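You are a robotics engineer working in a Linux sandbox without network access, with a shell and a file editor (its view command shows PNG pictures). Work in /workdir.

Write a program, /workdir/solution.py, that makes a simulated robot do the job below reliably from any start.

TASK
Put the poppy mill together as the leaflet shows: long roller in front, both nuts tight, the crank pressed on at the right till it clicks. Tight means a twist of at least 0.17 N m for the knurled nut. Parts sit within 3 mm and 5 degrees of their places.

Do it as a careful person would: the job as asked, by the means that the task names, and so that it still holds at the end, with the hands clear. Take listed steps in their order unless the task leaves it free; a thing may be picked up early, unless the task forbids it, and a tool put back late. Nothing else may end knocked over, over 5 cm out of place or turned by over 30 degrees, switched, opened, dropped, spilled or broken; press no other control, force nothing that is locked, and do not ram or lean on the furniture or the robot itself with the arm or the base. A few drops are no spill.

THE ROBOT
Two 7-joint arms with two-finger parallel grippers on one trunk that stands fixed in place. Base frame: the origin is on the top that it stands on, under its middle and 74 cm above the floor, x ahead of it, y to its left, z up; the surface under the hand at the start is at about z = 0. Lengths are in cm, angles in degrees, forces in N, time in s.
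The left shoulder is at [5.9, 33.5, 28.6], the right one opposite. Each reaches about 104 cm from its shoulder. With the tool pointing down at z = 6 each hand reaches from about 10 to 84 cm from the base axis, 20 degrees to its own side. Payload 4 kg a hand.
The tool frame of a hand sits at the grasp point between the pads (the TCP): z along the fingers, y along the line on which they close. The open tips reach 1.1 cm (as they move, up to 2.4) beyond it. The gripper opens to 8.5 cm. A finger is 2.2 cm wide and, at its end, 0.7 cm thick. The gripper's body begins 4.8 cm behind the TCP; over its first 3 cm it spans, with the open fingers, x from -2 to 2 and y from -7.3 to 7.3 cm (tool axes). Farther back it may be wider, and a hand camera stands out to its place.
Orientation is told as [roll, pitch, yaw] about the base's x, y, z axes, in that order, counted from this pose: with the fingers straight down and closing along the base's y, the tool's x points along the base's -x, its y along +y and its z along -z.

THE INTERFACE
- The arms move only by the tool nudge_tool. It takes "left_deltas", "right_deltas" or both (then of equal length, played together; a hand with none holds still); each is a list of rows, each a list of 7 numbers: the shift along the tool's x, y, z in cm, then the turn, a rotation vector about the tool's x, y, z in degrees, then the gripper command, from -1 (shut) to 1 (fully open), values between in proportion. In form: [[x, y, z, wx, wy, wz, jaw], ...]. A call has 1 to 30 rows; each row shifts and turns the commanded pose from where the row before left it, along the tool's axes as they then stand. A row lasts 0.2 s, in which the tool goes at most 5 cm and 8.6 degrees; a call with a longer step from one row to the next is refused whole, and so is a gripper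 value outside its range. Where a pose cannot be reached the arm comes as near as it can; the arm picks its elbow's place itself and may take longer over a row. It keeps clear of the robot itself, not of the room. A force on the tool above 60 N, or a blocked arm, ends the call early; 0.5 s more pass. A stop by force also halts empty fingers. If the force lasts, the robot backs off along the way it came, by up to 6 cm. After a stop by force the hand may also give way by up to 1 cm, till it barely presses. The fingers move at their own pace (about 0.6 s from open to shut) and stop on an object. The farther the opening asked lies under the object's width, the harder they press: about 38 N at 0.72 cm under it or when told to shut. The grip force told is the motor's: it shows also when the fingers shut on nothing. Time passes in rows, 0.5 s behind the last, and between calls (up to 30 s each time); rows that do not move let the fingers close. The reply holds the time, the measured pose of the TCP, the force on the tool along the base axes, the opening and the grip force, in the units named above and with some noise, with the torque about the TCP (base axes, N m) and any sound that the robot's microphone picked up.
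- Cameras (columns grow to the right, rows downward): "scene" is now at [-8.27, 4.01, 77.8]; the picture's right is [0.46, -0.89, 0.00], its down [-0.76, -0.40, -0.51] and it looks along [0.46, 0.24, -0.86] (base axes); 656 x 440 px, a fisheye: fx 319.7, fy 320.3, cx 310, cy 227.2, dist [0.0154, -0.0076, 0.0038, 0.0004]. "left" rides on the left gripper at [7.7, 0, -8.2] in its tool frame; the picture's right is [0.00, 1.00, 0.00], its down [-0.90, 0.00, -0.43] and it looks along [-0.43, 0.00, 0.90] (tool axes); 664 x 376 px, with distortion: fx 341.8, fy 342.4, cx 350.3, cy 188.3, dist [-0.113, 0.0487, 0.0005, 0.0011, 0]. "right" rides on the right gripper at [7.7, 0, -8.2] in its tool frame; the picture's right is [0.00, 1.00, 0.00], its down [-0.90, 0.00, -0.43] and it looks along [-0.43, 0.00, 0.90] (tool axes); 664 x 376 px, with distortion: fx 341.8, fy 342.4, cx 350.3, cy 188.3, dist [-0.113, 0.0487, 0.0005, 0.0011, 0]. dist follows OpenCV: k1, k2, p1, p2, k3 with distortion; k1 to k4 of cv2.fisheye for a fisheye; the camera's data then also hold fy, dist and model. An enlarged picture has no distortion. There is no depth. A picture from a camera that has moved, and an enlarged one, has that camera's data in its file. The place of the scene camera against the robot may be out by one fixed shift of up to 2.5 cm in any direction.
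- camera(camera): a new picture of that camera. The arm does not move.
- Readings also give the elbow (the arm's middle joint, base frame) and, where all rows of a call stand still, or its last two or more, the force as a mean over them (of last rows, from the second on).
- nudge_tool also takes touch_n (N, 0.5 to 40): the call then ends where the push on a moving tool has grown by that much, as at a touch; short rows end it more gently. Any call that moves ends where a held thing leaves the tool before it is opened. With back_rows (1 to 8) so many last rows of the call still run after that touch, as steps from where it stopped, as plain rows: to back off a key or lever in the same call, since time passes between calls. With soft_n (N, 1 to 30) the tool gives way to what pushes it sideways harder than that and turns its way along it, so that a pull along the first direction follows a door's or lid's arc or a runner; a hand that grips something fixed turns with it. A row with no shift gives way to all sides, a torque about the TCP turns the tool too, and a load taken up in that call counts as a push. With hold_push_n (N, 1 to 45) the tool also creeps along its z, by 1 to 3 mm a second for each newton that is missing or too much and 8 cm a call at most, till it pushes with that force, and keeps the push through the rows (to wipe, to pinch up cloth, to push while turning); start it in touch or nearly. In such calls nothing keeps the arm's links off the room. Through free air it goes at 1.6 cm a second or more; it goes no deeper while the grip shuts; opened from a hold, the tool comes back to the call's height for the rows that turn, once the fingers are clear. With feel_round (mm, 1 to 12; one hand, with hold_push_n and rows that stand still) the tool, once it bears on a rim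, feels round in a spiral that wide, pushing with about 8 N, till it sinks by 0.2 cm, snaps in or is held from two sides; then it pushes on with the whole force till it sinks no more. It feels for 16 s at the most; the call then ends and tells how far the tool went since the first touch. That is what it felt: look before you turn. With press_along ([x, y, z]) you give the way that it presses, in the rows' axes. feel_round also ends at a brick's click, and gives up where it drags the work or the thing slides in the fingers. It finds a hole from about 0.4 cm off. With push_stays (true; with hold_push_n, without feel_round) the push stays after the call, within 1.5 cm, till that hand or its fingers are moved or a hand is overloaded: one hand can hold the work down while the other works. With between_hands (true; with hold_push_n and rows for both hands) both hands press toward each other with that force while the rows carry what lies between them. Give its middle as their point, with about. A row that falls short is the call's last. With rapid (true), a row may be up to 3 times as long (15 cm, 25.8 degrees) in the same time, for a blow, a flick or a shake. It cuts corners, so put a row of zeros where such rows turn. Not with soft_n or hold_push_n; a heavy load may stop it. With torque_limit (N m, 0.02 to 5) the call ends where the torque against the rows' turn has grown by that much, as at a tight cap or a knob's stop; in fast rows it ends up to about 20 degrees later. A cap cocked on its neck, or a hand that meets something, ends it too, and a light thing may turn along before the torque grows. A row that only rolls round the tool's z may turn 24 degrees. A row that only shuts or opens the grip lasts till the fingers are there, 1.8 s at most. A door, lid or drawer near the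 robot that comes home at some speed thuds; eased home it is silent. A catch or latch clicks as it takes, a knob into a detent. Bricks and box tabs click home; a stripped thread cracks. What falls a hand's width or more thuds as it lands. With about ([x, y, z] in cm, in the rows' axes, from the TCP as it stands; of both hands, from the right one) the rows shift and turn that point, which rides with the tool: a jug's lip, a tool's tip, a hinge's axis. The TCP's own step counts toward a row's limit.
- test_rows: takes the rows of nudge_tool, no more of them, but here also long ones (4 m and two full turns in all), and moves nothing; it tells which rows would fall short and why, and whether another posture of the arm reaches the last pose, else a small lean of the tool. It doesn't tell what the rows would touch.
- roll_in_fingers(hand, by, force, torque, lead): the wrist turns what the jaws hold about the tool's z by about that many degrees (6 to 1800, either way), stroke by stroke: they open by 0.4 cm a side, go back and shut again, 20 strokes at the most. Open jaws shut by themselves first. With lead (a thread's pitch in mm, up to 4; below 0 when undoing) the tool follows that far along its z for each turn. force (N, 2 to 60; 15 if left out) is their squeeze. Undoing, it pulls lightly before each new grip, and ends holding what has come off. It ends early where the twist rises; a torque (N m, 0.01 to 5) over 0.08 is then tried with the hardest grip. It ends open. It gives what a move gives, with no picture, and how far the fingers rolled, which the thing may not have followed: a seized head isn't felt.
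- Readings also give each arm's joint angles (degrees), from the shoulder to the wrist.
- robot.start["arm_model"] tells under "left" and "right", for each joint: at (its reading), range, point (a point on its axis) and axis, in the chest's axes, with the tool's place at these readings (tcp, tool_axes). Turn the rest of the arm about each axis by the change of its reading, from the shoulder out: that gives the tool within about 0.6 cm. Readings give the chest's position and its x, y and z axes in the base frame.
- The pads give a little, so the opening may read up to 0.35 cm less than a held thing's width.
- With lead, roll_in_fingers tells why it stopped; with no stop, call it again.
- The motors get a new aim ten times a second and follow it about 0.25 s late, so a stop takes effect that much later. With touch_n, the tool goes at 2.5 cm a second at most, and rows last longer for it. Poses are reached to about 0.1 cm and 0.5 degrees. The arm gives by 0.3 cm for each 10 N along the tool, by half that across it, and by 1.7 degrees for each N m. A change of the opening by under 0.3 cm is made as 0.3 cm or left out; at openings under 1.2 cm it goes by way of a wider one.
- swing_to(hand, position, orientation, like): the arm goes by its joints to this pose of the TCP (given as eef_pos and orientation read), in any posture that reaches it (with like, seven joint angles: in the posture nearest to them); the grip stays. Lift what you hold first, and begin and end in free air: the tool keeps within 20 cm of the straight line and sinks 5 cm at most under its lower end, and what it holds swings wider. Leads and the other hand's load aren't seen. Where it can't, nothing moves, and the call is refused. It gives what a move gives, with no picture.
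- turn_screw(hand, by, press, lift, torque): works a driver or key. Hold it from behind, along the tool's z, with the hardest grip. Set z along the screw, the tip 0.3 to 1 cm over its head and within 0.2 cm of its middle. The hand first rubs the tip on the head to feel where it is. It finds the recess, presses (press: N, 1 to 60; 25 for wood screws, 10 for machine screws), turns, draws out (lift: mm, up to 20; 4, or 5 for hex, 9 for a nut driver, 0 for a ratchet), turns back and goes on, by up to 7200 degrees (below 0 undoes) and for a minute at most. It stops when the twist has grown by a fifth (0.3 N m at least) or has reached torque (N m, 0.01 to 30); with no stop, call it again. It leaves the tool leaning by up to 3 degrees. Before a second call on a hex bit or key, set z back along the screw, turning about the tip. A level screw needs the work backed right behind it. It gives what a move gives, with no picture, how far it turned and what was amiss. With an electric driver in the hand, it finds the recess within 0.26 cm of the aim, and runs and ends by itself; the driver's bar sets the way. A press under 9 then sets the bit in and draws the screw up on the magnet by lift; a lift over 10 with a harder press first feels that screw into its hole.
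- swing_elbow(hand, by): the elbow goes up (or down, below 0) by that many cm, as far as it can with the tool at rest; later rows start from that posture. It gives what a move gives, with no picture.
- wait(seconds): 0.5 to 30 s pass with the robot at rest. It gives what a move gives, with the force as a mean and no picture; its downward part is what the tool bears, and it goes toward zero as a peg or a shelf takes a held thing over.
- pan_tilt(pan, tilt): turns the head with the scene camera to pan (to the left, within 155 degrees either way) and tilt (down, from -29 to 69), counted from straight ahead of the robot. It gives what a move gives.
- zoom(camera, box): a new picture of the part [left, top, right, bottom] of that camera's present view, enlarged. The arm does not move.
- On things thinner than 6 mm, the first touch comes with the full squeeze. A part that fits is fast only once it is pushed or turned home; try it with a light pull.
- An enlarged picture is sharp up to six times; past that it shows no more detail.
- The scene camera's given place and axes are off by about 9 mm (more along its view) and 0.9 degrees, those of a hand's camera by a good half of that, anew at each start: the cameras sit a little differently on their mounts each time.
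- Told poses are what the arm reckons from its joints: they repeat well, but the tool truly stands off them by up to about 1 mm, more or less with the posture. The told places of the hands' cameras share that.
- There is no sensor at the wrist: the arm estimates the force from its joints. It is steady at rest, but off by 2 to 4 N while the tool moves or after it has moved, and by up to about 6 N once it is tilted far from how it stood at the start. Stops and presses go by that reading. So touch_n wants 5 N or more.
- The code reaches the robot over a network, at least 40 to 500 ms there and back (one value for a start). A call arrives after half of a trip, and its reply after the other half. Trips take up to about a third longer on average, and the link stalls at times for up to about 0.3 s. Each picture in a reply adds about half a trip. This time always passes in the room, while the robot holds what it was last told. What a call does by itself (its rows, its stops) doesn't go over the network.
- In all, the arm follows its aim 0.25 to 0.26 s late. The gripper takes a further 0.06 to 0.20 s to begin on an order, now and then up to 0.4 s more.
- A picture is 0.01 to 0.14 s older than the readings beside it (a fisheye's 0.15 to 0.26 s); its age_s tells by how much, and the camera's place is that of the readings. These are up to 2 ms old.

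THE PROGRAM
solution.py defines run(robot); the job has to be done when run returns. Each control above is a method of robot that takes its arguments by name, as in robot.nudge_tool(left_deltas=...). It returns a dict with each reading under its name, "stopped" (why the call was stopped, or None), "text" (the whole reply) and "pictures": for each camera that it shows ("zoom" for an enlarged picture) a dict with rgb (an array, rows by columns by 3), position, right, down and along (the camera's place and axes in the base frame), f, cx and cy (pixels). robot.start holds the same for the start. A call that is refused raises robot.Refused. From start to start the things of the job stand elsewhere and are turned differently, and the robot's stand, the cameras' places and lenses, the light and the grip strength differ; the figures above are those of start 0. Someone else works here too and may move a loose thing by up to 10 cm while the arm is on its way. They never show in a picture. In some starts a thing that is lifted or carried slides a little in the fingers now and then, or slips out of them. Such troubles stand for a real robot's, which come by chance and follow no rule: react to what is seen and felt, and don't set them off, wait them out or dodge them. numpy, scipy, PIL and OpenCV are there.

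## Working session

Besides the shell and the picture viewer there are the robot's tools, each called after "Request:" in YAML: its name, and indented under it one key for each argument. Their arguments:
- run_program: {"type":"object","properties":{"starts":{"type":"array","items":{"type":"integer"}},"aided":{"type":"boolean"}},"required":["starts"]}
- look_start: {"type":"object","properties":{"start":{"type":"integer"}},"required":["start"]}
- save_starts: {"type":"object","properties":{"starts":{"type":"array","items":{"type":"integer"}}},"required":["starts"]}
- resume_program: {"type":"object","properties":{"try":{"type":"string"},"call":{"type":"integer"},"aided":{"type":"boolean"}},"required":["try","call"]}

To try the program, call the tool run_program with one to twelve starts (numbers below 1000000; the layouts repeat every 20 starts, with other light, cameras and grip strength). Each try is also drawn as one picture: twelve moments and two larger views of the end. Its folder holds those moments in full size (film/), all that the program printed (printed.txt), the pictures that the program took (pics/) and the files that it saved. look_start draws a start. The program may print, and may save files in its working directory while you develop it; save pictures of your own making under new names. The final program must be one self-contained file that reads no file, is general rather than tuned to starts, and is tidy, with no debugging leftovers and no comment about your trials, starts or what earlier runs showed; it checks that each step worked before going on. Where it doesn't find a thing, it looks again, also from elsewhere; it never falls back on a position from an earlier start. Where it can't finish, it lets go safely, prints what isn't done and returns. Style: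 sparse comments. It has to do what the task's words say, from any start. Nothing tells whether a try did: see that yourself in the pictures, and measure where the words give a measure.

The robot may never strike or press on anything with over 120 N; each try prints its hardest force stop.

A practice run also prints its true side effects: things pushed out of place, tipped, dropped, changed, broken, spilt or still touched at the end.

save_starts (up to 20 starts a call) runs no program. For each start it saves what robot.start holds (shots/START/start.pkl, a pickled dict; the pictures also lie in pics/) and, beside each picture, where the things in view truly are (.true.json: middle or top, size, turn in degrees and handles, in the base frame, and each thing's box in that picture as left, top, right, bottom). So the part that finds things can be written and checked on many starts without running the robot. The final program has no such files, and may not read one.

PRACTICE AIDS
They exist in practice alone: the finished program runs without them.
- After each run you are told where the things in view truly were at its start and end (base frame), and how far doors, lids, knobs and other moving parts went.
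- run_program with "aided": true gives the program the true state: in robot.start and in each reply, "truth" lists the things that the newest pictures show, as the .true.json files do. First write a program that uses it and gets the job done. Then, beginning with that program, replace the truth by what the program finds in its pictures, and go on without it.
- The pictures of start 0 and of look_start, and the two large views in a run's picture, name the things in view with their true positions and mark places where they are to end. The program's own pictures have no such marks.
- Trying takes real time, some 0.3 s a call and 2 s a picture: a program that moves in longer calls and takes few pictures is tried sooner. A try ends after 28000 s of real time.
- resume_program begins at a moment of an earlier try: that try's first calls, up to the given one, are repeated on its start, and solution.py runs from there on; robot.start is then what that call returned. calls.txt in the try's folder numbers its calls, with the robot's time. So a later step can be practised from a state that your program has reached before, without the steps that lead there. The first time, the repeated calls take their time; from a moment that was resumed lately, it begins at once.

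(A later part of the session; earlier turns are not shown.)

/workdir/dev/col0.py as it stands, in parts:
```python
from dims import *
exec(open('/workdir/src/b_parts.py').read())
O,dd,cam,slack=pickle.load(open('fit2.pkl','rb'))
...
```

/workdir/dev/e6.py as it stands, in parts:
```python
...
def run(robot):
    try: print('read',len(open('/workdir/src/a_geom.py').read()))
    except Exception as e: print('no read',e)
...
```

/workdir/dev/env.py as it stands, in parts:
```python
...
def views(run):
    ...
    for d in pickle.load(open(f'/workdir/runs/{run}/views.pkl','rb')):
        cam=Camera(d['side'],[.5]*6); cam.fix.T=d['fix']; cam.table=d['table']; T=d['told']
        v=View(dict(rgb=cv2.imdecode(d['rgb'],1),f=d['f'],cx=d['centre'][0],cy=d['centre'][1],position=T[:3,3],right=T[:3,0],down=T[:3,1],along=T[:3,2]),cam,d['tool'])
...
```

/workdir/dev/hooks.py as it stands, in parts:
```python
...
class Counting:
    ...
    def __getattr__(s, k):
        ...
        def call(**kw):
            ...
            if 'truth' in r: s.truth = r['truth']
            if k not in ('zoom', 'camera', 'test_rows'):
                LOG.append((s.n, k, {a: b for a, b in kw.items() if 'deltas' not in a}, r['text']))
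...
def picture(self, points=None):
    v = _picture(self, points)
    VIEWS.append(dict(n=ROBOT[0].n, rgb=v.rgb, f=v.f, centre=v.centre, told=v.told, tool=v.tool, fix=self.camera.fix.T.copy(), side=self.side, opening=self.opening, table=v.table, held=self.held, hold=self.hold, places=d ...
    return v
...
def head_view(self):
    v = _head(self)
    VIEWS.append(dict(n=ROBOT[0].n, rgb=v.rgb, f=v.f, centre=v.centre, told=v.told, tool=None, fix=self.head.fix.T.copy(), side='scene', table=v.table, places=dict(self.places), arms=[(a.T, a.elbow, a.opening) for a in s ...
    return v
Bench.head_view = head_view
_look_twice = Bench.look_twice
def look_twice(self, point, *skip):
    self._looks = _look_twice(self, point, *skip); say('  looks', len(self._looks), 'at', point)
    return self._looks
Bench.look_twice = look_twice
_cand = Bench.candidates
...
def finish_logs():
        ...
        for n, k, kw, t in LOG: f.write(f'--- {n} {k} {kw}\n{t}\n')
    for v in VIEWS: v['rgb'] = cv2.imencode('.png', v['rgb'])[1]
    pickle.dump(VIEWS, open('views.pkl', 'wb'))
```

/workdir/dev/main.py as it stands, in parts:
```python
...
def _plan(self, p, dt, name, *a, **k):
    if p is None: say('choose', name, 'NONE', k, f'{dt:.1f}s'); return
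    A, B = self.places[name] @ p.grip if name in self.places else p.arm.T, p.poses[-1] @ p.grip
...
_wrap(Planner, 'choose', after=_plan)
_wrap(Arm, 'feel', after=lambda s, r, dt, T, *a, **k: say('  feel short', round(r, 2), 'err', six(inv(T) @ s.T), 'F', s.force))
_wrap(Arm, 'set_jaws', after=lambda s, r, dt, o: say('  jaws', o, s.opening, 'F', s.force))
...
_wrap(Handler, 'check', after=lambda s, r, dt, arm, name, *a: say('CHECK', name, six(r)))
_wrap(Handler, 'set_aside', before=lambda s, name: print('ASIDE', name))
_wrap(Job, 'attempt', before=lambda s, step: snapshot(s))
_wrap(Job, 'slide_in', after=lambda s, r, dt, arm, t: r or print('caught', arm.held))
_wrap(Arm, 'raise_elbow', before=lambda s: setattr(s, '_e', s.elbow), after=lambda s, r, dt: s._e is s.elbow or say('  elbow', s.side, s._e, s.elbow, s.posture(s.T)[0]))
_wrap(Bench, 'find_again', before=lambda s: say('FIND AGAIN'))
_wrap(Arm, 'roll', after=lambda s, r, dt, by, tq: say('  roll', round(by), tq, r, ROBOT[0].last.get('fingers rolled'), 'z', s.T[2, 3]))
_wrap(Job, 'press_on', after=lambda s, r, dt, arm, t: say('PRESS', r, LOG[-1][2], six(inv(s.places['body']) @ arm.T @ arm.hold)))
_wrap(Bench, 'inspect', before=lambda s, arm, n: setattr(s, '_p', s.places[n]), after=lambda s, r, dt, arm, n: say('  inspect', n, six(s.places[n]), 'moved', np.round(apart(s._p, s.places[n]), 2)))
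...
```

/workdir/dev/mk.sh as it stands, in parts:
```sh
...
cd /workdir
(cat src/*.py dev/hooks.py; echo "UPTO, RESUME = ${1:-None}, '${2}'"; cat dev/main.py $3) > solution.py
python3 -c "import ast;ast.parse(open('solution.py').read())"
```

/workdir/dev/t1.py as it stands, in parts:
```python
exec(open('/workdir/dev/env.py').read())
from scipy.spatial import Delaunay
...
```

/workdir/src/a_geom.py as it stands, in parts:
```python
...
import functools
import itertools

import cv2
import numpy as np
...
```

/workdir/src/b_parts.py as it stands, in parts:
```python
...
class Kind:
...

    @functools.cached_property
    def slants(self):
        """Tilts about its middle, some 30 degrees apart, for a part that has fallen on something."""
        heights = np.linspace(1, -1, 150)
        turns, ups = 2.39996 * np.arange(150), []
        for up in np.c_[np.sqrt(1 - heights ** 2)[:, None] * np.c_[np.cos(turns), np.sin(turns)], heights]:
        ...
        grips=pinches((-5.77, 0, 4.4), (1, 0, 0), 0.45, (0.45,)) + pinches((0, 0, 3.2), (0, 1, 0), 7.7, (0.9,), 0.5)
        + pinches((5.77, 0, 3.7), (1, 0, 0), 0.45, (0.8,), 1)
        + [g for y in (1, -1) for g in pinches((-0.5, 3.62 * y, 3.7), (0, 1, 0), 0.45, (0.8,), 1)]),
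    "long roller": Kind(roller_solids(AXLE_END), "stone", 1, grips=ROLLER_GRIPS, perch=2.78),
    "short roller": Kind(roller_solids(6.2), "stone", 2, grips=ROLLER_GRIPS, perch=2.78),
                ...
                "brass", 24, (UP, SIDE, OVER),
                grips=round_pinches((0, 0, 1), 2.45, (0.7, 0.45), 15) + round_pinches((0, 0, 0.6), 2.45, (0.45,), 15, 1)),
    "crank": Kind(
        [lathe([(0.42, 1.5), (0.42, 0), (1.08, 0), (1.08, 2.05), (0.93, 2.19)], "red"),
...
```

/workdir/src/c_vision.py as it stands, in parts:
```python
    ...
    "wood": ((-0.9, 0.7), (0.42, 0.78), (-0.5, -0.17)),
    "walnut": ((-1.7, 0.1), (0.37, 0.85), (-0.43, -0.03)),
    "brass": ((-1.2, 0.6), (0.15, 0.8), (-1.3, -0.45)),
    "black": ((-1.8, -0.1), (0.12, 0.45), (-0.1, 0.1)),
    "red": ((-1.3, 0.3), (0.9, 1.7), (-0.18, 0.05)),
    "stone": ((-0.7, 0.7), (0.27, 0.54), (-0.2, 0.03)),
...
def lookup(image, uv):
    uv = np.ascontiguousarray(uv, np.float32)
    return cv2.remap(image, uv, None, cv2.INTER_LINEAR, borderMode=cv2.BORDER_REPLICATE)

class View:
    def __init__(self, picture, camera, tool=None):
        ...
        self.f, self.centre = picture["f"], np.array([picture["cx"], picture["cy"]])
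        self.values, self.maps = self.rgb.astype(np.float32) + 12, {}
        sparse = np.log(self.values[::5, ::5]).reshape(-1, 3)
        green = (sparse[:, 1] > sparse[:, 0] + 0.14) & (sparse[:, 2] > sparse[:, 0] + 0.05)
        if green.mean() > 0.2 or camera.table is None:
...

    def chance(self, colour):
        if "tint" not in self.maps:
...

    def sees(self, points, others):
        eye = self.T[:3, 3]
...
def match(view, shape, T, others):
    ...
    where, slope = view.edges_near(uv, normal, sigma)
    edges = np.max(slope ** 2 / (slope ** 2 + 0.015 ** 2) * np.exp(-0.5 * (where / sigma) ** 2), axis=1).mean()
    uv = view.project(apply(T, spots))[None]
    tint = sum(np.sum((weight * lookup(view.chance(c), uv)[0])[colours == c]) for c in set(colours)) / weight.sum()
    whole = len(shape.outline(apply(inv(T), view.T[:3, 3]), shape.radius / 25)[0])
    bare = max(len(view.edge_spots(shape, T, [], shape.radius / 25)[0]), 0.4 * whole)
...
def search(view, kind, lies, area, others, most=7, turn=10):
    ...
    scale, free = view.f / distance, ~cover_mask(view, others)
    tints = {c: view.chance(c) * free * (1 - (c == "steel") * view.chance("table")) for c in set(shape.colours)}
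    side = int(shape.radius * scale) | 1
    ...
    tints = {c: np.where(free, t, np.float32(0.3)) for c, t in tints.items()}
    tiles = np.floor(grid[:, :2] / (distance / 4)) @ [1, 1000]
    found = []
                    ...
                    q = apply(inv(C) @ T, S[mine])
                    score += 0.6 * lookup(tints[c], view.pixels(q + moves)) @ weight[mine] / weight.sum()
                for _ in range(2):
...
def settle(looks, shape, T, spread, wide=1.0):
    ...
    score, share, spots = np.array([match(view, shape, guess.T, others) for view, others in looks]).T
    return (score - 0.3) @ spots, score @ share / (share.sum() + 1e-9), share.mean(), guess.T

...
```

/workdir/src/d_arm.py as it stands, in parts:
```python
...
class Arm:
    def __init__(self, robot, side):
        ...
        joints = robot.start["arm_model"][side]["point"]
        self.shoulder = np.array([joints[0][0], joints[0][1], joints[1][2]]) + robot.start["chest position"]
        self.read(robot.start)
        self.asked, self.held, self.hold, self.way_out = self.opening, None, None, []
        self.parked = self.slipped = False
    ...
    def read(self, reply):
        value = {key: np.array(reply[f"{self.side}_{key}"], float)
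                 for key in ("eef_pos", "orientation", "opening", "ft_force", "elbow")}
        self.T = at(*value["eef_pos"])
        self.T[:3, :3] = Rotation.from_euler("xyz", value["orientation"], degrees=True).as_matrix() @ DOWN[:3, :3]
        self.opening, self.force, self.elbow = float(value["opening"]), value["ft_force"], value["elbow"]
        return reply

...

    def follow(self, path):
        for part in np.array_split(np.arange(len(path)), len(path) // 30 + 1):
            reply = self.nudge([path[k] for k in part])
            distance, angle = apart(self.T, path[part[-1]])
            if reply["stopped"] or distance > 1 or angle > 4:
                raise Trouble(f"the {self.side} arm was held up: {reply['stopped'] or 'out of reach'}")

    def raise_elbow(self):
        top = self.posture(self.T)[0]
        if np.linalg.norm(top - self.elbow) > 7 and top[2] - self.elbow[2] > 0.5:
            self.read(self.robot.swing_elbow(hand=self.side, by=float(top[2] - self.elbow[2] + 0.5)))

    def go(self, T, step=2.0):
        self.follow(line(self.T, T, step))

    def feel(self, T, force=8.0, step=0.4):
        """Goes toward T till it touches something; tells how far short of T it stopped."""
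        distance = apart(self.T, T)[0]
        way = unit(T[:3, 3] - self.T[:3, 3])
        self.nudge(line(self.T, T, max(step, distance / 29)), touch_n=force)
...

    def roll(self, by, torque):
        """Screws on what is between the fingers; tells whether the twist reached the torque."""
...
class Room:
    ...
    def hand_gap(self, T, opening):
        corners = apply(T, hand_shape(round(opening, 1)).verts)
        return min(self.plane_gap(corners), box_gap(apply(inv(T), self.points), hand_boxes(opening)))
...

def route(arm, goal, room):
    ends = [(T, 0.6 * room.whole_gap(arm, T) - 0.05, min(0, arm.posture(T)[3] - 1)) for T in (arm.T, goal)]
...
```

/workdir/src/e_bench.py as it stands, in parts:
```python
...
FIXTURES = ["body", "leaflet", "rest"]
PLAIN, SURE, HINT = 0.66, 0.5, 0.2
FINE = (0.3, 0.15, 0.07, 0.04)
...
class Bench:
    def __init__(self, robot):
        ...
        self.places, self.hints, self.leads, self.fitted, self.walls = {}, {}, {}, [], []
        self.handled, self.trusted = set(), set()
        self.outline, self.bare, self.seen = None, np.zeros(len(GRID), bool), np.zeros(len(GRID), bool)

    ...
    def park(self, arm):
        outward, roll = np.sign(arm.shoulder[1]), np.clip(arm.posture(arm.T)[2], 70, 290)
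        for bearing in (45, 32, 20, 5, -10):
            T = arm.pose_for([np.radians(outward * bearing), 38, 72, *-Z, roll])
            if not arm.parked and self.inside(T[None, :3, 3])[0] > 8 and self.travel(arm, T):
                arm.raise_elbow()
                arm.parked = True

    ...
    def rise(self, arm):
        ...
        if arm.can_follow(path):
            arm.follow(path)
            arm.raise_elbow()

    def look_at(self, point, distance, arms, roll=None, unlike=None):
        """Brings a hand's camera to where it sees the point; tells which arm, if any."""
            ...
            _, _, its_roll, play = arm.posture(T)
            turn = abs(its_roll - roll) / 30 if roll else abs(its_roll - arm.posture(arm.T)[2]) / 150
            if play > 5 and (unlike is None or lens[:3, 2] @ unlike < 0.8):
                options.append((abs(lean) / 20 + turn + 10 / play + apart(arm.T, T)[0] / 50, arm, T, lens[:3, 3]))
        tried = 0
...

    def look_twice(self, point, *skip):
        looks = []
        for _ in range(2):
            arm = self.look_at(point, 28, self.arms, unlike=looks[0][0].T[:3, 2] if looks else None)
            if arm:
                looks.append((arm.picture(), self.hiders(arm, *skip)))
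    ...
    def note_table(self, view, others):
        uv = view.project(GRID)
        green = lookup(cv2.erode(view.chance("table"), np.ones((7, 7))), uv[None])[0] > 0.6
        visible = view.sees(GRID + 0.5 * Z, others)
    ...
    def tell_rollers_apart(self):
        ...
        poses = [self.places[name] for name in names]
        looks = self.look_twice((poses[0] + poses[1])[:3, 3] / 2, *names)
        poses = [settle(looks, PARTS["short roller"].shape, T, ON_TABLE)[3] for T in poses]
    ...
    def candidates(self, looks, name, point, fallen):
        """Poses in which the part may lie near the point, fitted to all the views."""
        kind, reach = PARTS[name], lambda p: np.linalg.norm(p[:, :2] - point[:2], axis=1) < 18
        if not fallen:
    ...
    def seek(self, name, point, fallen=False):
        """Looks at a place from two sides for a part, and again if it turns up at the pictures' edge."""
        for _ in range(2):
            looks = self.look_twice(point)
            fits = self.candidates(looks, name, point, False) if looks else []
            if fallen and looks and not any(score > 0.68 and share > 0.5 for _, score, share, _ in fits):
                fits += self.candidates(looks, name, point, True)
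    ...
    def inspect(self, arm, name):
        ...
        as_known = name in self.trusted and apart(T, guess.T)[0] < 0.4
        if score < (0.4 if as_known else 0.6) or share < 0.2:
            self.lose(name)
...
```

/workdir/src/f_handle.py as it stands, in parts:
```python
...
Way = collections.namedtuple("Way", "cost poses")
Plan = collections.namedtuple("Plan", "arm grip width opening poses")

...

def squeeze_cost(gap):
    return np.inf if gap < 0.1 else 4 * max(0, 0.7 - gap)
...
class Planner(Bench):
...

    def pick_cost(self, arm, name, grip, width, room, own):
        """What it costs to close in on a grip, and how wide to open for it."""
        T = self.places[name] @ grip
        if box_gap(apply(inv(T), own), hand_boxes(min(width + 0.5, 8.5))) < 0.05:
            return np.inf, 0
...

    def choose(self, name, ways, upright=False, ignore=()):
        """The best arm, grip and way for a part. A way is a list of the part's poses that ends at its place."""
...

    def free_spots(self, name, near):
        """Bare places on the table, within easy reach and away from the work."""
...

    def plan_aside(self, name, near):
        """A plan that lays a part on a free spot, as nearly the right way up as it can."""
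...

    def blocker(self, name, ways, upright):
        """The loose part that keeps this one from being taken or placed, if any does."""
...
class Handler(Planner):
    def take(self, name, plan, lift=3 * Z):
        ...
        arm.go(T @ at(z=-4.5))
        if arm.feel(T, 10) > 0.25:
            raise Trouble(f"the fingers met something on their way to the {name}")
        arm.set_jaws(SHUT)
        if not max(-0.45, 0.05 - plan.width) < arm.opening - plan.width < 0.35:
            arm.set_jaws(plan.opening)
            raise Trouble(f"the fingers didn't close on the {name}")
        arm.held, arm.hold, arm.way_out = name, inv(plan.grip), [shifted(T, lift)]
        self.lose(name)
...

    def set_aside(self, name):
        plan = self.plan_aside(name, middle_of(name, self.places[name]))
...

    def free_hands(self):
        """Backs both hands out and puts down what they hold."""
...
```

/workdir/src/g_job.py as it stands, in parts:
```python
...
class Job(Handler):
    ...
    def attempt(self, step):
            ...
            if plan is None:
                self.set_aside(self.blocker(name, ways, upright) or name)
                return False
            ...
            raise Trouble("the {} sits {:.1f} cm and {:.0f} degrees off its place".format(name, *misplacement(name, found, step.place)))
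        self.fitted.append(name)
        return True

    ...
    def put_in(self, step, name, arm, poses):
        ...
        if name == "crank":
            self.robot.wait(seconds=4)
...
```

```bash
cd /workdir; python3 - <<'EOF'
exec(open('dev/sub.py').read())
# ---- vision
sub('src/c_vision.py', '"walnut": ((-1.7, 0.1),', '"walnut": ((-1.9, 0.1),')
sub('src/c_vision.py', '"brass": ((-1.2, 0.6), (0.15, 0.8), (-1.3, -0.45)),', '"brass": ((-1.2, 0.6), (0.15, 0.8), (-1.3, -0.42)),')
sub('src/c_vision.py', '"black": ((-1.8, -0.1), (0.12, 0.45), (-0.1, 0.1)),', '"black": ((-1.8, -0.05), (0.11, 0.47), (-0.12, 0.1)),')
sub('src/c_vision.py', '"red": ((-1.3, 0.3), (0.9, 1.7),', '"red": ((-1.3, 0.3), (0.8, 1.7),')
sub('src/c_vision.py', '''    def chance(self, colour):''', '''    @functools.cached_property
    def noise(self):
        return np.median(np.linalg.norm(cv2.Sobel(self.smooth(0.75), cv2.CV_32F, 1, 0, scale=1 / 8)[::3, ::3], axis=2))

    def chance(self, colour):''')
sub('src/c_vision.py', '''    edges = np.max(slope ** 2 / (slope ** 2 + 0.015 ** 2) * np.exp(-0.5 * (where / sigma) ** 2), axis=1).mean()
''', '''    faint = np.hypot(0.015, 2 * view.noise / lookup(view.smooth(3), uv[:, None]).mean(2))
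    edges = np.max(slope ** 2 / (slope ** 2 + faint ** 2) * np.exp(-0.5 * (where / sigma) ** 2), axis=1).mean()
''')
sub('src/c_vision.py', 'return (score - 0.3) @ spots,', 'return (score - 0.33) @ spots,')

# ---- arm
sub('src/d_arm.py', '''        self.shoulder = np.array([joints[0][0], joints[0][1], joints[1][2]]) + robot.start["chest position"]
''', '''        self.shoulder = np.array([joints[0][0], joints[0][1], joints[1][2]]) + robot.start["chest position"]
        self.outward = np.sign(self.shoulder[1])
''')
sub('src/d_arm.py', '''                 for key in ("eef_pos", "orientation", "opening", "ft_force", "elbow")}
''', '''                 for key in ("eef_pos", "orientation", "opening", "elbow", "joint angles")}
''')
sub('src/d_arm.py', '''        self.opening, self.force, self.elbow = float(value["opening"]), value["ft_force"], value["elbow"]
''', '''        self.opening, self.elbow, self.joints = float(value["opening"]), value["elbow"], value["joint angles"]
''')
between('src/d_arm.py', '    def follow(self, path):', '    def go(self', '''    def follow(self, path):
        for part in np.array_split(np.arange(len(path)), len(path) // 30 + 1):
            goal, reply = path[part[-1]], self.nudge([path[k] for k in part])
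            if not reply["stopped"] and 0.7 < apart(self.T, goal)[0] < 3:
                reply = self.nudge(line(self.T, goal))
            distance, angle = apart(self.T, goal)
            if reply["stopped"] or distance > 1 or angle > 4:
                raise Trouble(f"the {self.side} arm was held up: {reply['stopped'] or 'out of reach'}")

    def straighten(self):
        """With the hand high up and pointing down, brings the arm to the posture that the plans reckon with."""
        bearing, *_, roll = self.settings(self.T)
        like = np.array([-self.outward * np.degrees(bearing), 10, 0, 72, 0, 98, self.outward * (roll - 180)])
        if np.abs(like - self.joints).max() > 35:
            orientation = Rotation.from_matrix((self.T @ inv(DOWN))[:3, :3]).as_euler("xyz", degrees=True)
            self.read(self.robot.swing_to(hand=self.side, position=self.T[:3, 3].tolist(),
                                          orientation=orientation.tolist(), like=like.tolist()))

''')
sub('src/d_arm.py', '''    def roll(self, by, torque):''', '''    def press(self, way, forces):
        """Presses ever harder till something clicks, then eases off; tells whether it did."""
        def push(force, rows):
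            return self.nudge([self.T] * rows, hold_push_n=force, press_along=(way @ self.T[:3, :3]).tolist())

        clicked = any(sound in ("snap", "click") for force in forces for sound in re.findall(r"\\w+", push(force, 12).get("heard", "")))
        push(6, 8)
        return clicked

    def roll(self, by, torque):''')
sub('src/a_geom.py', 'import itertools\n', 'import itertools\nimport re\n')
between('src/d_arm.py', 'def route(arm, goal, room):', None, '''def routes(arm, goal, room):
    ends = [(T, 0.6 * room.whole_gap(arm, T) - 0.05, min(0, arm.posture(T)[3] - 1)) for T in (arm.T, goal)]
    for legs in detours(arm, arm.T, goal):
        legs = [leg for leg, A in zip(legs, [arm.T] + [leg[-1] for leg in legs]) if max(apart(A, leg[-1])) > 0.01]
        path = sum(legs, [])
        if path and arm.posture(np.array(path))[3].min() < min(play for _, _, play in ends):
            continue
        needs = [min([2.2] + [gap + 0.15 * np.linalg.norm(T[:2, 3] - E[:2, 3]) + 0.02 * abs(T[2, 3] - E[2, 3])
                              for E, gap, _ in ends]) for T in path]
        order = sorted(range(len(path)), key=lambda k: k * 0.618 % 1)
        if all(room.whole_gap(arm, path[k]) >= needs[k] for k in order):
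            yield legs


def route(arm, goal, room):
    options = itertools.islice(routes(arm, goal, room), 8)
    return next((legs for legs in options if not legs or arm.can_follow(sum(legs, []))), None)
''')

# ---- bench
sub('src/e_bench.py', '''        outward, roll = np.sign(arm.shoulder[1]), np.clip(arm.posture(arm.T)[2], 70, 290)
''', '''        roll = np.clip(arm.posture(arm.T)[2], 70, 290)
''')
sub('src/e_bench.py', 'np.radians(outward * bearing)', 'np.radians(arm.outward * bearing)')
sub('src/e_bench.py', '''                arm.raise_elbow()
                arm.parked = True''', '''                arm.straighten()
                arm.parked = True''')
sub('src/e_bench.py', '''            arm.follow(path)
            arm.raise_elbow()''', '''            arm.follow(path)
            arm.straighten()''')
sub('src/e_bench.py', 'PLAIN, SURE, HINT = 0.66, 0.5, 0.2', 'PLAIN, SURE, HINT = 0.64, 0.48, 0.2')
sub('src/e_bench.py', '''        self.handled, self.trusted = set(), set()
''', '''        self.handled, self.trusted, self.random = set(), set(), np.random.default_rng(0)
''')
sub('src/e_bench.py', 'def look_at(self, point, distance, arms, roll=None, unlike=None):', 'def look_at(self, point, distance, arms, roll=None, unlike=()):')
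sub('src/e_bench.py', '''            turn = abs(its_roll - roll) / 30 if roll else abs(its_roll - arm.posture(arm.T)[2]) / 150
            if play > 5 and (unlike is None or lens[:3, 2] @ unlike < 0.8):
''', '''            turn = abs(its_roll - roll) / 30 if roll else abs(its_roll - arm.posture(arm.T)[2]) / 150 + self.random.random()
            if play > 5 and all(lens[:3, 2] @ view.T[:3, 2] < 0.8 for view in unlike):
''')
sub('src/e_bench.py', '''    def look_twice(self, point, *skip):
        looks = []
        for _ in range(2):
            arm = self.look_at(point, 28, self.arms, unlike=looks[0][0].T[:3, 2] if looks else None)
''', '''    def look_round(self, point, times, *skip):
        looks = []
        for _ in range(times):
            arm = self.look_at(point, 28, self.arms, unlike=[view for view, _ in looks])
''')
sub('src/e_bench.py', 'self.look_twice((poses[0] + poses[1])[:3, 3] / 2, *names)', 'self.look_round((poses[0] + poses[1])[:3, 3] / 2, 2, *names)')
sub('src/e_bench.py', 'looks = self.look_twice(point)', 'looks = self.look_round(point, 3 if name in self.handled else 2)')
sub('src/e_bench.py', '"""Looks at a place from two sides for a part', '"""Looks at a place from several sides for a part')
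sub('src/e_bench.py', 'lambda p: np.linalg.norm(p[:, :2] - point[:2], axis=1) < 18', 'lambda p: (np.linalg.norm(p[:, :2] - point[:2], axis=1) < 18) & self.on_table(p)')
sub('src/e_bench.py', 'score > 0.68 and share > 0.5', 'score > PLAIN and share > 0.5')
sub('src/e_bench.py', '(0.4 if as_known else 0.6)', '(0.36 if as_known else 0.52)')

# ---- handling
between('src/f_handle.py', '    def choose(self, name', '    def free_spots', '''    def choose(self, name, ways, upright=False, ignore=(), here=None):
        """The best arm, grip and way for a part. A way is a list of the part's poses that ends at its place."""
        kind, room = PARTS[name], self.room(None, name, *ignore)
        clutter = Room(self.things(name, "body", *self.fitted, *ignore), self.walls)
        ways = [way for way in ways if min(clutter.gap(apply(T, kind.shape.cloud[::2])) for T in through(way.poses)) > 0.4]
        if not ways:
            return None
        holder = next((arm for arm in self.arms if arm.held == name), None)
        choices = [(inv(holder.hold), holder.opening, 0)] if holder else kind.grips
        here = holder.T @ holder.hold if holder else self.places[name] if here is None else here
        grips, widths, extras = (np.array(column) for column in zip(*choices))
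        ends = np.array([[[way.poses[k] @ S for k in (0, -1)] for S in kind.alike] for way in ways])
        options = []
        for arm in [holder] if holder else self.arms:
            start, roll = strain(arm, here @ grips)
            start = np.maximum(start, strain(arm, here @ grips @ at(z=-BACK))[0]) + extras + self.spurned[name, arm.side]
            start[(tilt_of(here @ grips) > 70) | ~clears_table(here @ grips, widths)] = np.inf
            start = np.zeros(1) if holder else start
            usable = np.flatnonzero(np.isfinite(start))
            tools = ends[:, :, :, None] @ grips[usable]
            finish, end_roll = strain(arm, tools)
            total = finish.max(2) + np.abs(end_roll[:, :, 1] - roll[usable]) / 200 + start[usable]
            total += np.array([way.cost for way in ways])[:, None, None]
            total[(tilt_of(tools[:, :, 1]) > (4 if upright else 92)) | ~clears_table(tools[:, :, 1], widths[usable])] = np.inf
            options += [(total[w, s, g], self.arms.index(arm), w, s, usable[g]) for w, s, g in np.argwhere(np.isfinite(total))]
        own, picks, puts, best = apply(here, kind.shape.cloud), {}, {}, (np.inf, None)
        for cost, a, w, s, g in sorted(options):
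            if cost >= best[0] - 0.2 or len(puts) > 1500:
                break
            arm, (grip, width, _) = self.arms[a], choices[g]
            if (a, g) not in picks:
                picks[a, g] = (0, width) if holder else self.pick_cost(arm, here @ grip, width, room, own)
            if cost + picks[a, g][0] >= best[0]:
                continue
            poses = [T @ kind.alike[s] for T in ways[w].poses]
            key = (a, w, (np.round(poses[-1] @ grip, 2) + 0.0).tobytes())
            if key not in puts:
                puts[key] = self.place_cost(arm, [T @ grip for T in poses], width, room)
            if cost + picks[a, g][0] + puts[key] < best[0]:
                best = (cost + picks[a, g][0] + puts[key], Plan(arm, grip, width, picks[a, g][1], poses, ways[w]))
        return best[1]

''')
sub('src/f_handle.py', '"arm grip width opening poses")', '"arm grip width opening poses way")')
sub('src/f_handle.py', '''def squeeze_cost(gap):''', '''def clears_table(tools, widths):
    clear = np.zeros(tools.shape[:-2], bool)
    for width in set(widths):
        corners = hand_shape(round(width, 1)).verts
        rows = tools[..., widths == width, 2, :]
        clear[..., widths == width] = np.min(rows[..., :3] @ corners[ConvexHull(corners).vertices].T, -1) + rows[..., 3] > 0.1
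    return clear


def squeeze_cost(gap):''')
sub('src/f_handle.py', '''    def pick_cost(self, arm, name, grip, width, room, own):
        """What it costs to close in on a grip, and how wide to open for it."""
        T = self.places[name] @ grip
''', '''    def pick_cost(self, arm, T, width, room, own):
        """What it costs to close in on a grip, and how wide to open for it."""
''')
between('src/f_handle.py', '    def plan_aside(self', '    def blocker(', '''    def resting_ways(self, name, near):
        """Ways to lay a part on the free spots: a list for each lie, the usual lies first."""
        spots, groups = self.free_spots(name, near), []
        for lie in PARTS[name].on_table:
            yaws = range(0, 360 // PARTS[name].turns, 30) if abs(lie[2, 2]) > 0.99 else range(0, 360, 30)
            groups.append([Way(0.4 * rank, [at(*spot + 3 * Z) @ rot_z(yaw) @ lie, at(*spot) @ rot_z(yaw) @ lie])
                           for (rank, spot), yaw in itertools.product(enumerate(spots), yaws)])
        return groups

    def plan_aside(self, name, near):
        return next(filter(None, (self.choose(name, ways) for ways in self.resting_ways(name, near))), None)

    def plan_regrasp(self, name, ways, upright):
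        """A plan that lays a part down so that it can then go its way, or else so that it gets nearer to that."""
        groups, good = self.resting_ways(name, middle_of(name, self.places[name])), []
        for group in groups:
            onward = [way for way in group if self.choose(name, ways, upright, here=way.poses[-1])]
            good += onward
            if plan := self.choose(name, onward):
                return plan
        for group in groups:
            for _ in range(10):
                plan = self.choose(name, group)
                if plan is None:
                    break
                if self.choose(name, good, here=plan.poses[-1]):
                    return plan
                group = [way for way in group if way is not plan.way]
        plans = (self.choose(name, [way for way in group if self.random.random() < 0.3]) for group in groups)
        return next(filter(None, plans), None)

''')
between('src/f_handle.py', '    def set_aside(self', '    def free_hands', '''    def make_way(self, name, ways, upright):
        """Moves what keeps a part from going its way, or lays the part itself down anew."""
        other = self.blocker(name, ways, upright)
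        plan = None if other else self.plan_regrasp(name, ways, upright)
        if plan is None:
            other = other or self.blocker(name, sum(self.resting_ways(name, middle_of(name, self.places[name])), []), False)
            plan = other and self.plan_aside(other, middle_of(other, self.places[other]))
            if not plan:
                self.lose(other or name)
                raise Trouble(f"neither hand can get hold of the {other or name}")
        if self.take(other or name, plan):
            self.lay_down(other or name, plan)

''')
sub('src/f_handle.py', '''            arm.set_jaws(plan.opening)
            raise Trouble(f"the fingers didn't close on the {name}")''', '''            arm.set_jaws(plan.opening)
            self.lose(name)
            raise Trouble(f"the fingers didn't close on the {name}")''')
sub('src/f_handle.py', '''        if arm.feel(T, 10) > 0.25:
''', '''        if arm.feel(T, 10) > 0.25:
            self.lose(name)
''')
sub('src/g_job.py', 'self.set_aside(self.blocker(name, ways, upright) or name)', 'self.make_way(name, ways, upright)')

# ---- grips
sub('src/b_parts.py', '''        + pinches((5.77, 0, 3.7), (1, 0, 0), 0.45, (0.8,), 1)
        + [g for y in (1, -1) for g in pinches((-0.5, 3.62 * y, 3.7), (0, 1, 0), 0.45, (0.8,), 1)]),''',
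'''        + pinches((5.77, 0, 3.7), (1, 0, 0), 0.45, (0.8,), 1)
        + [g for y in (1, -1) for g in pinches((-0.5, 3.62 * y, 3.7), (0, 1, 0), 0.45, (0.8,), 1)
           + pinches((0, 3.5 * y, 2.45), (0, 0, 1), 4.9, (1.2,), 1)]),''')
sub('src/b_parts.py', '''(0.7, 0.45), 15) + round_pinches((0, 0, 0.6), 2.45, (0.45,), 15, 1)),''',
'''(0.7, 0.45), 15)
                + [g for z in (0.6, 1.25) for g in round_pinches((0, 0, z), 2.45, (0.45,), 15, 1)]),''')

# ---- crank
between('src/g_job.py', '    def press_on(self', None, '''    def press_on(self, arm, tools):
        way = unit(tools[-1][:3, 3] - tools[0][:3, 3])
        if arm.feel(shifted(tools[-1], 0.3 * way), 8, 0.1) > 1.1:
            return False
        self.clicked = arm.press(way, (14, 19, 24))
        arm.hold = inv(arm.T) @ tools[-1] @ arm.hold
        return True

    def push_home(self, arm):
        """Pushes on the crank's hub with the shut fingers."""
        way, T = self.places["body"][:3, 1], arm.T.copy()
        x, _, z = way @ T[:3, :3]
        T[:3, 3] = apply(self.places["crank"], (0, 0, 2.19)) - T[:3, :3] @ [1.1 * x, 0, tip_reach(SHUT) - 0.8 * (1 - z)]
        arm.set_jaws(SHUT)
        self.move(arm, shifted(T, -1.5 * way))
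        arm.way_out = [arm.T]
        if abs(arm.feel(shifted(T, 0.7 * way), 8, 0.1) - 0.7) < 0.6:
            self.clicked = arm.press(way, (20, 26, 32, 38, 44))
        self.back_out(arm)
        self.withdraw(arm)
''')
sub('src/g_job.py', '''            self.robot.wait(seconds=4)
            return self.check(arm, name, "body", [self.places["body"] @ crank_pose(swing) for swing in range(-90, 91, 10)])
''', '''            self.robot.wait(seconds=4)
            swings = [self.places["body"] @ crank_pose(swing) for swing in range(-90, 91, 10)]
            if not self.clicked:
                self.check(arm, name, "body", swings)
                self.push_home(arm)
            return self.check(arm, name, "body", swings)
''')
sub('src/g_job.py', '''        self.fitted.append(name)
''', '''        if name == "crank" and not self.clicked:
            raise Trouble("the crank hasn't clicked")
        self.fitted.append(name)
''')

# ---- dev
sub('dev/hooks.py', '''_look_twice = Bench.look_twice
def look_twice(self, point, *skip):
    self._looks = _look_twice(self, point, *skip); say('  looks', len(self._looks), 'at', point)
    return self._looks
Bench.look_twice = look_twice''', '''_look_round = Bench.look_round
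def look_round(self, point, *skip):
    self._looks = _look_round(self, point, *skip); say('  looks', len(self._looks), 'at', point)
    return self._looks
Bench.look_round = look_round''')
sub('dev/hooks.py', "if k not in ('zoom', 'camera', 'test_rows'):", "if k == 'test_rows' and any('fall short' in q for q in r): LOG.append((s.n, k, {}, r['text']))\n            if k not in ('zoom', 'camera', 'test_rows'):")
s = open('dev/main.py').read()
s = s.replace(", 'F', s.force))", ", 'F', ROBOT[0].last[s.side + '_ft_force']))")
s = s.replace("_wrap(Handler, 'set_aside', before=lambda s, name: print('ASIDE', name))", "_wrap(Handler, 'make_way', before=lambda s, name, *a: print('ASIDE', name))")
s = s.replace("_wrap(Arm, 'raise_elbow', before=lambda s: setattr(s, '_e', s.elbow), after=lambda s, r, dt: s._e is s.elbow or say('  elbow', s.side, s._e, s.elbow, s.posture(s.T)[0]))",
              "_wrap(Arm, 'straighten', before=lambda s: setattr(s, '_e', s.joints), after=lambda s, r, dt: s._e is s.joints or say('  straighten', s.side, s._e, s.joints))")
s = s.replace("_wrap(Job, 'press_on', after=lambda s, r, dt, arm, t: say('PRESS', r, LOG[-1][2], six(inv(s.places['body']) @ arm.T @ arm.hold)))",
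              "_wrap(Arm, 'press', before=lambda s, *a: setattr(s, '_t', s.T), after=lambda s, r, dt, way, f: print('PRESS', r, LOG[-2][2]['hold_push_n'], np.round(LOG[-2][2]['press_along'], 1), 'went', round(way @ (s.T - s._t)[:3, 3], 2)))")
s = s.replace("    if p is None: say(", "    if 'here' in k: return\n    if p is None: say(")
open('dev/main.py', 'w').write(s)
EOF
dev/mk.sh 0; python3 -m pyflakes solution.py 2>/dev/null | head
```

```text
(no output)
```

Request:
run_program:
  starts: [6,7,8,9,10,11,12,13,14,15,16,17]

```text
start 6: the simulator could not run this start; take another

start 7: the simulator could not run this start; take another

start 8: the simulator could not run this start; take another

start 9: the program did not end by itself; ended at 16 s after 13 calls; force stops 0; side effects: none; picture: runs/023_start9/film.png
truly, at the start (base frame, cm): meal scuttle middle [21.5, -7.3, 2.5], turned -10.0 degrees; long roller middle [26.3, -33.2, 2.8], turned -31.0 degrees; short roller middle [20.8, -28.3, 2.8], turned -31.0 degrees; axle keeper middle [43.2, 7.3, 1.6], turned 86.0 degrees; axle keeper middle [8.0, -5.8, 1.6], turned 162.0 degrees; seed hopper middle [24.0, 17.8, 4.3], turned 179.0 degrees; hopper cover middle [44.8, -38.6, 1.8], turned 142.0 degrees; knurled nut middle [45.0, 13.2, 0.8], turned -122.0 degrees; knurled nut middle [34.8, 23.2, 0.8], turned -85.0 degrees; mill crank middle [30.9, -47.5, 2.9], turned 179.0 degrees; leaflet middle [65.8, -42.9, 13.3], turned -86.0 degrees
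truly, at the end (base frame, cm): meal scuttle middle [21.5, -7.3, 2.5], turned -10.0 degrees; long roller middle [26.3, -33.2, 2.8], turned -31.0 degrees; short roller middle [20.8, -28.3, 2.8], turned -31.0 degrees; axle keeper middle [43.2, 7.3, 1.6], turned 86.0 degrees; axle keeper middle [8.0, -5.8, 1.6], turned 162.0 degrees; seed hopper middle [24.0, 17.8, 4.3], turned 179.0 degrees; hopper cover middle [44.8, -38.6, 1.8], turned 142.0 degrees; knurled nut middle [45.0, 13.2, 0.8], turned -122.0 degrees; knurled nut middle [34.8, 23.2, 0.8], turned -85.0 degrees; mill crank middle [30.9, -47.5, 2.9], turned 179.0 degrees

start 10: the simulator could not run this start; take another

start 11: the program did not end by itself; ended at 15 s after 13 calls; force stops 0; side effects: none; picture: runs/023_start11/film.png
truly, at the start (base frame, cm): meal scuttle middle [50.3, -12.3, 2.5], turned 149.0 degrees; long roller middle [68.8, -14.8, 2.8], turned 108.0 degrees; short roller middle [69.7, -22.0, 2.8], turned 108.0 degrees; axle keeper middle [27.5, -16.0, 1.6], turned 59.0 degrees; axle keeper middle [39.9, 0.5, 1.6], turned 47.0 degrees; seed hopper middle [28.0, 12.1, 4.3], turned -169.0 degrees; hopper cover middle [75.7, 7.9, 1.8], turned -139.0 degrees; knurled nut middle [26.1, -5.1, 0.8], turned 123.0 degrees; knurled nut middle [21.4, -8.8, 0.8], turned 85.0 degrees; mill crank middle [79.9, -9.7, 2.9], turned -83.0 degrees; roller rest middle [68.6, -18.6, 1.6], turned 18.0 degrees
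truly, at the end (base frame, cm): meal scuttle middle [50.3, -12.3, 2.5], turned 149.0 degrees; long roller middle [68.8, -14.8, 2.8], turned 108.0 degrees; short roller middle [69.7, -22.0, 2.8], turned 108.0 degrees; axle keeper middle [27.5, -16.0, 1.6], turned 59.0 degrees; axle keeper middle [39.9, 0.5, 1.6], turned 47.0 degrees; seed hopper middle [28.0, 12.1, 4.3], turned -169.0 degrees; hopper cover middle [75.7, 7.9, 1.8], turned -139.0 degrees; knurled nut middle [26.1, -5.1, 0.8], turned 123.0 degrees; knurled nut middle [21.4, -8.8, 0.8], turned 85.0 degrees; mill crank middle [79.9, -9.7, 2.9], turned -83.0 degrees

start 12: the simulator could not run this start; take another

start 13: the program did not end by itself; ended at 17 s after 13 calls; force stops 0; side effects: none; picture: runs/023_start13/film.png
truly, at the start (base frame, cm): meal scuttle middle [29.6, 24.3, 2.5], turned -171.0 degrees; long roller middle [21.4, -8.7, 2.8], turned 26.0 degrees; short roller middle [14.3, -10.7, 2.8], turned 26.0 degrees; axle keeper middle [22.2, 6.2, 1.6], turned 92.0 degrees; axle keeper middle [19.3, 12.7, 1.6], turned 30.0 degrees; seed hopper middle [37.4, 44.4, 4.3], turned 110.0 degrees; hopper cover middle [37.5, -28.2, 1.8], turned -178.0 degrees; knurled nut middle [44.4, 24.5, 0.8], turned 35.0 degrees; knurled nut middle [38.8, 24.3, 0.8], turned -146.0 degrees; mill crank middle [19.5, -32.7, 1.1], turned -46.0 degrees; roller rest middle [17.6, -9.0, 1.6], turned -64.0 degrees; leaflet middle [64.8, -31.3, 13.3], turned -83.0 degrees
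truly, at the end (base frame, cm): meal scuttle middle [29.6, 24.3, 2.5], turned -171.0 degrees; long roller middle [21.4, -8.7, 2.8], turned 26.0 degrees; short roller middle [14.3, -10.7, 2.8], turned 26.0 degrees; axle keeper middle [22.2, 6.2, 1.6], turned 92.0 degrees; axle keeper middle [19.3, 12.7, 1.6], turned 30.0 degrees; seed hopper middle [37.4, 44.4, 4.3], turned 110.0 degrees; hopper cover middle [37.5, -28.2, 1.8], turned -178.0 degrees; knurled nut middle [44.4, 24.5, 0.8], turned 35.0 degrees; knurled nut middle [38.8, 24.3, 0.8], turned -146.0 degrees; mill crank middle [19.5, -32.7, 1.1], turned -46.0 degrees

start 14: the simulator could not run this start; take another

start 15: the simulator could not run this start; take another

start 16: the program did not end by itself; ended at 10 s after 13 calls; force stops 0; side effects: none; picture: runs/023_start16/film.png
truly, at the start (base frame, cm): meal scuttle middle [15.5, 1.7, 2.5], turned 135.0 degrees; long roller middle [24.3, -21.1, 2.8], turned -35.0 degrees; short roller middle [19.2, -15.9, 2.8], turned -35.0 degrees; axle keeper middle [16.3, 15.1, 1.6], turned 97.0 degrees; axle keeper middle [32.6, 38.9, 1.6], turned -15.0 degrees; seed hopper middle [23.3, 29.4, 4.3], turned -88.0 degrees; hopper cover middle [41.2, -25.8, 1.8], turned -75.0 degrees; knurled nut middle [38.2, 20.1, 0.8], turned -177.0 degrees; knurled nut middle [22.1, 38.0, 0.8], turned 167.0 degrees; mill crank middle [24.7, -35.0, 1.1], turned 11.0 degrees; leaflet middle [61.4, -29.3, 13.3], turned -89.0 degrees; roller rest middle [22.2, -17.9, 1.6], turned -125.0 degrees
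truly, at the end (base frame, cm): meal scuttle middle [15.5, 1.7, 2.5], turned 135.0 degrees; long roller middle [24.3, -21.1, 2.8], turned -35.0 degrees; short roller middle [19.2, -15.9, 2.8], turned -35.0 degrees; axle keeper middle [16.3, 15.1, 1.6], turned 97.0 degrees; axle keeper middle [32.6, 38.9, 1.6], turned -15.0 degrees; seed hopper middle [23.3, 29.4, 4.3], turned -88.0 degrees; hopper cover middle [41.2, -25.8, 1.8], turned -75.0 degrees; knurled nut middle [38.2, 20.1, 0.8], turned -177.0 degrees; knurled nut middle [22.1, 38.0, 0.8], turned 167.0 degrees; mill crank middle [24.7, -35.0, 1.1], turned 11.0 degrees

start 17: the simulator could not run this start; take another
```

```bash
cd /workdir; ls runs/023_start9 runs/023_start6 2>&1 | head -30; cat runs/023_start9/printed.txt | tail -5; cat runs/023_start9/say.txt | tail -4; free -m; cat /sys/fs/cgroup/memory.max /sys/fs/cgroup/memory.events /sys/fs/cgroup/memory.peak 2>/dev/null; df -h /workdir /tmp | cat; du -sh runs; ps aux --sort=-rss | head -5 | cut -c1-150
```

```text
runs/023_start6:
pics
printed.txt
say.txt
solution.py
start.pkl

runs/023_start9:
calls.txt
film
film.png
pics
printed.txt
say.txt
solution.py
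start.pkl
[13 10s]   find scene leaflet 0.74 [ 67.65 -43.23   2.23   0.     0.     4.68]
[13 10s]   find scene scuttle 0.83 [21.84 -6.59  2.   -0.   -0.   80.45]
[13 10s]   find scene crank 0.78 [  34.87  -48.36    1.33    0.      0.   -179.89]
[13 10s]   find scene long roller 0.63 [ 27.76 -32.84   3.86  -0.     0.   -32.77]
               total        used        free      shared  buff/cache   available
Mem:            3984         323        3695          13         179        3661
Swap:              0           0           0
Filesystem      Size  Used Avail Use% Mounted on
/dev/vda        252G  3.5G   78G   5% /
/dev/vda        252G  3.5G   78G   5% /
1.8G	runs
USER       PID %CPU %MEM    VSZ   RSS TTY      STAT START   TIME COMMAND
root         1  0.3  0.3  65500 13304 ?        S<Ll 10:39   0:52 /process_api --firecracker-init --addr 0.0.0.0:2024 --max-ws-buffer-size 32768 --bloc
agent    12606  0.0  0.1   7112  4236 ?        R    14:40   0:00 ps aux --sort=-rss
agent    12608  0.0  0.0   7696  3448 ?        S    14:40   0:00 cut -c1-150
```

```bash
cd /workdir; export OMP_NUM_THREADS=1 OPENBLAS_NUM_THREADS=1; python3 - <<'EOF'
exec(open('dev/sub.py').read())
sub('src/c_vision.py', 'borderMode=cv2.BORDER_REPLICATE)', 'borderMode=cv2.BORDER_REPLICATE).astype(np.float32)')
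sub('src/c_vision.py', '''        self.values, self.maps = self.rgb.astype(np.float32) + 12, {}
        sparse = np.log(self.values[::5, ::5]).reshape(-1, 3)
''', '''        self.values, self.maps = (self.rgb.astype(np.uint16) + 12) * 200, {}
        sparse = np.log(self.values[::5, ::5]).reshape(-1, 3)
''')
between('src/c_vision.py', '    @functools.cached_property\n    def noise', '    def sees(', '''    @functools.cached_property
    def noise(self):
        rows = self.smooth(0.75)[::3].astype(np.float32)
        return np.median(np.linalg.norm(rows[:, 2::3] - rows[:, :-2:3], axis=2)) / 2.3

    def logs(self):
        return (np.log(plane) - level for plane, level in zip(cv2.split(self.smooth(1.2)), self.table))

    def chance(self, colour):
        """How well each pixel goes with a colour, from 0 to 255."""
        if colour not in self.maps:
            r, g, b = self.logs()
            off = sum((np.maximum(np.maximum(low - t, t - high), 0) / soft) ** 2
                      for t, (low, high), soft in zip(((r + g + b) / 3, r - g, b - g), COLOURS[colour], (0.2, 0.05, 0.04)))
            self.maps[colour] = (255.5 * np.exp(-off / 2)).astype(np.uint8)
            if colour in SHINY:
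                self.maps[colour] = np.maximum(self.maps[colour], self.chance("glare") // 5 * 4)
        return self.maps[colour]

    def grain(self, sigma):
        """Cosine and sine of twice the edges' normal, spread out by sigma pixels."""
        if "grain" not in self.maps:
            xx = yy = xy = 0
            for plane in self.logs():
                x, y = (cv2.Sobel(plane, cv2.CV_32F, *d, scale=1 / 8) for d in ((1, 0), (0, 1)))
                xx, yy, xy = xx + x * x, yy + y * y, xy + x * y
            self.maps["grain"] = np.dstack([xx - yy, 2 * xy]) / (xx + yy + 0.03 ** 2)[..., None]
        spread = cv2.GaussianBlur(self.maps["grain"], (0, 0), sigma)
        spread /= np.maximum(np.hypot(spread[..., 0], spread[..., 1]), min(1, 1.5 / sigma))[..., None]
        return spread

''')
sub('src/c_vision.py', "for c in set(colours)) / weight.sum()\n    whole", "for c in set(colours)) / weight.sum() / 255\n    whole")
between('src/c_vision.py', '    tints = {c: view.chance(c) * free', '    tiles = np.floor', '''    tints = {c: view.chance(c) * free for c in set(shape.colours)}
    if "steel" in tints:
        tints["steel"] = np.minimum(tints["steel"], 255 - view.chance("table"))
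    side = int(shape.radius * scale) | 1
    grid = grid[cv2.blur(tints[kind.colour], (side, side))[uv[:, 1], uv[:, 0]] > 18]
    grain = view.grain(0.6 * step * scale)
    grain[~free] = 0
    for tint in tints.values():
        tint[~free] = 75
''')
sub('src/c_vision.py', "score += 0.6 * lookup(tints[c], view.pixels(q + moves)) @ weight[mine] / weight.sum()", "score += 0.6 / 255 * lookup(tints[c], view.pixels(q + moves)) @ weight[mine] / weight.sum()")
sub('src/e_bench.py', "uv[None])[0] > 0.6", "uv[None])[0] > 150")
between('src/f_handle.py', '        ends = np.array([[[way.poses', '        own, picks, puts', '''        options = []
        for arm in [holder] if holder else self.arms:
            start, roll = strain(arm, here @ grips)
            start = np.maximum(start, strain(arm, here @ grips @ at(z=-BACK))[0]) + extras + self.spurned[name, arm.side]
            start[(tilt_of(here @ grips) > 70) | ~clears_table(here @ grips, widths)] = np.inf
            start = np.zeros(1) if holder else start
            usable = np.flatnonzero(np.isfinite(start))
            for w, way in enumerate(ways):
                first, last = ((way.poses[k] @ kind.alike)[:, None] @ grips[usable] for k in (0, -1))
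                s, u = np.nonzero((tilt_of(last) < (4 if upright else 92)) & clears_table(last, widths[usable]))
                (finish, end_roll), g = strain(arm, last[s, u]), usable[u]
                total = np.maximum(finish, strain(arm, first[s, u])[0]) + np.abs(end_roll - roll[g]) / 200 + start[g] + way.cost
                options += [(total[k], self.arms.index(arm), w, s[k], g[k]) for k in np.argsort(total)[:1000] if total[k] < np.inf]
''')
between('src/f_handle.py', 'def clears_table', 'def squeeze_cost', '''def clears_table(tools, widths):
    clear = np.zeros(tools.shape[:-2], bool)
    for width in set(widths):
        rows = tools[..., widths == width, 2, :]
        clear[..., widths == width] = np.min(rows[..., :3] @ hand_shape(round(width, 1)).corners.T, -1) + rows[..., 3] > 0.1
    return clear


''')
sub('src/a_geom.py', '''    @functools.cached_property
    def cloud(self):''', '''    @functools.cached_property
    def corners(self):
        return self.verts[ConvexHull(self.verts).vertices]

    @functools.cached_property
    def cloud(self):''')
sub('src/d_arm.py', 'hand_shape(round(opening, 1)).verts)', 'hand_shape(round(opening, 1)).corners)')
sub('dev/t1.py', '>.6)', '>150)')
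sub('dev/env.py', "cam.table=d['table'];", "cam.table=d['table']+np.float32(np.log(200))*(d['table'][0]<7);")
sub('dev/hooks.py', "rgb=v.rgb, f=v.f, centre=v.centre, told=v.told, tool=v.tool,", "rgb=cv2.imencode('.png', v.rgb)[1], f=v.f, centre=v.centre, told=v.told, tool=v.tool,")
sub('dev/hooks.py', "rgb=v.rgb, f=v.f, centre=v.centre, told=v.told, tool=None,", "rgb=cv2.imencode('.png', v.rgb)[1], f=v.f, centre=v.centre, told=v.told, tool=None,")
sub('dev/hooks.py', "    for v in VIEWS: v['rgb'] = cv2.imencode('.png', v['rgb'])[1]\n", "    import resource; say('MEM', resource.getrusage(resource.RUSAGE_SELF).ru_maxrss >> 10, 'CPU', round(time.process_time()))\n")
EOF
python3 /tmp/d6.py | tr '\n' ';' | cut -c1-420; echo; time python3 dev/t1.py 106 109 111; python3 - <<'EOF'
exec(open('/workdir/dev/env.py').read())
for r,n in (('020_start4',88),('020_start2',162)):
    v=views(r)[n]; gx=cv2.Sobel(v.smooth(.75),cv2.CV_32F,1,0,scale=1/8); print(v.noise/200,np.median(np.linalg.norm(gx[::3,::3],axis=2))/200, v.table.dtype)
EOF
```

```text
py 10 MB 10;env 83 MB 84;view 125 MB 104;body 248 MB 216;leaflet 290 MB 216;scuttle 291 MB 259;crank 303 MB 273;long roller 303 MB 273;short roller 303 MB 273;rest 303 MB 273;cover 303 MB 273;hopper 303 MB 273;nut 1 303 MB 273;nut 2 303 MB 273;keeper 1 303 MB 273;keeper 2 303 MB 273;{('smooth', 1.2): (11, dtype('uint16')), np.str_('steel'): (1, dtype('uint8')), 'glare': (1, dtype('uint8')), np.str_('wood'): (1, dtype

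106: body 0.82 leaf 0.73 scut 0.87 cran 0.83 long 0.71 shor 0.78 rest 0.85 cove 0.91 hopp 0.86 nut  0.89 nut  0.89 keep 0.92 keep 0.49 
109: body 0.85 leaf 0.76 scut 0.83 cran 0.80 long 0.67 shor 0.67 rest 0.82 cove 0.91 hopp 0.74 nut  0.88 nut  0.83 keep 0.83 keep 0.79 
111: body 0.82 leaf 0.52 scut 0.81 cran 0.76 long 0.78 shor 0.72 rest 0.72 cove 0.81 hopp 0.80 nut  0.80 nut  0.78 keep 0.89 keep 0.84 
1.216975 1.2868384 float32
0.44230983 0.46790817 float32
real	1m8.648s
user	1m6.546s
sys	0m1.897s
```

```bash
cd /workdir; sed -i 's|axis=2)) / 2.3|axis=2)) / 2.2|' src/c_vision.py; dev/mk.sh 0; rm -rf runs/023_*
```

```text
(no output)
```

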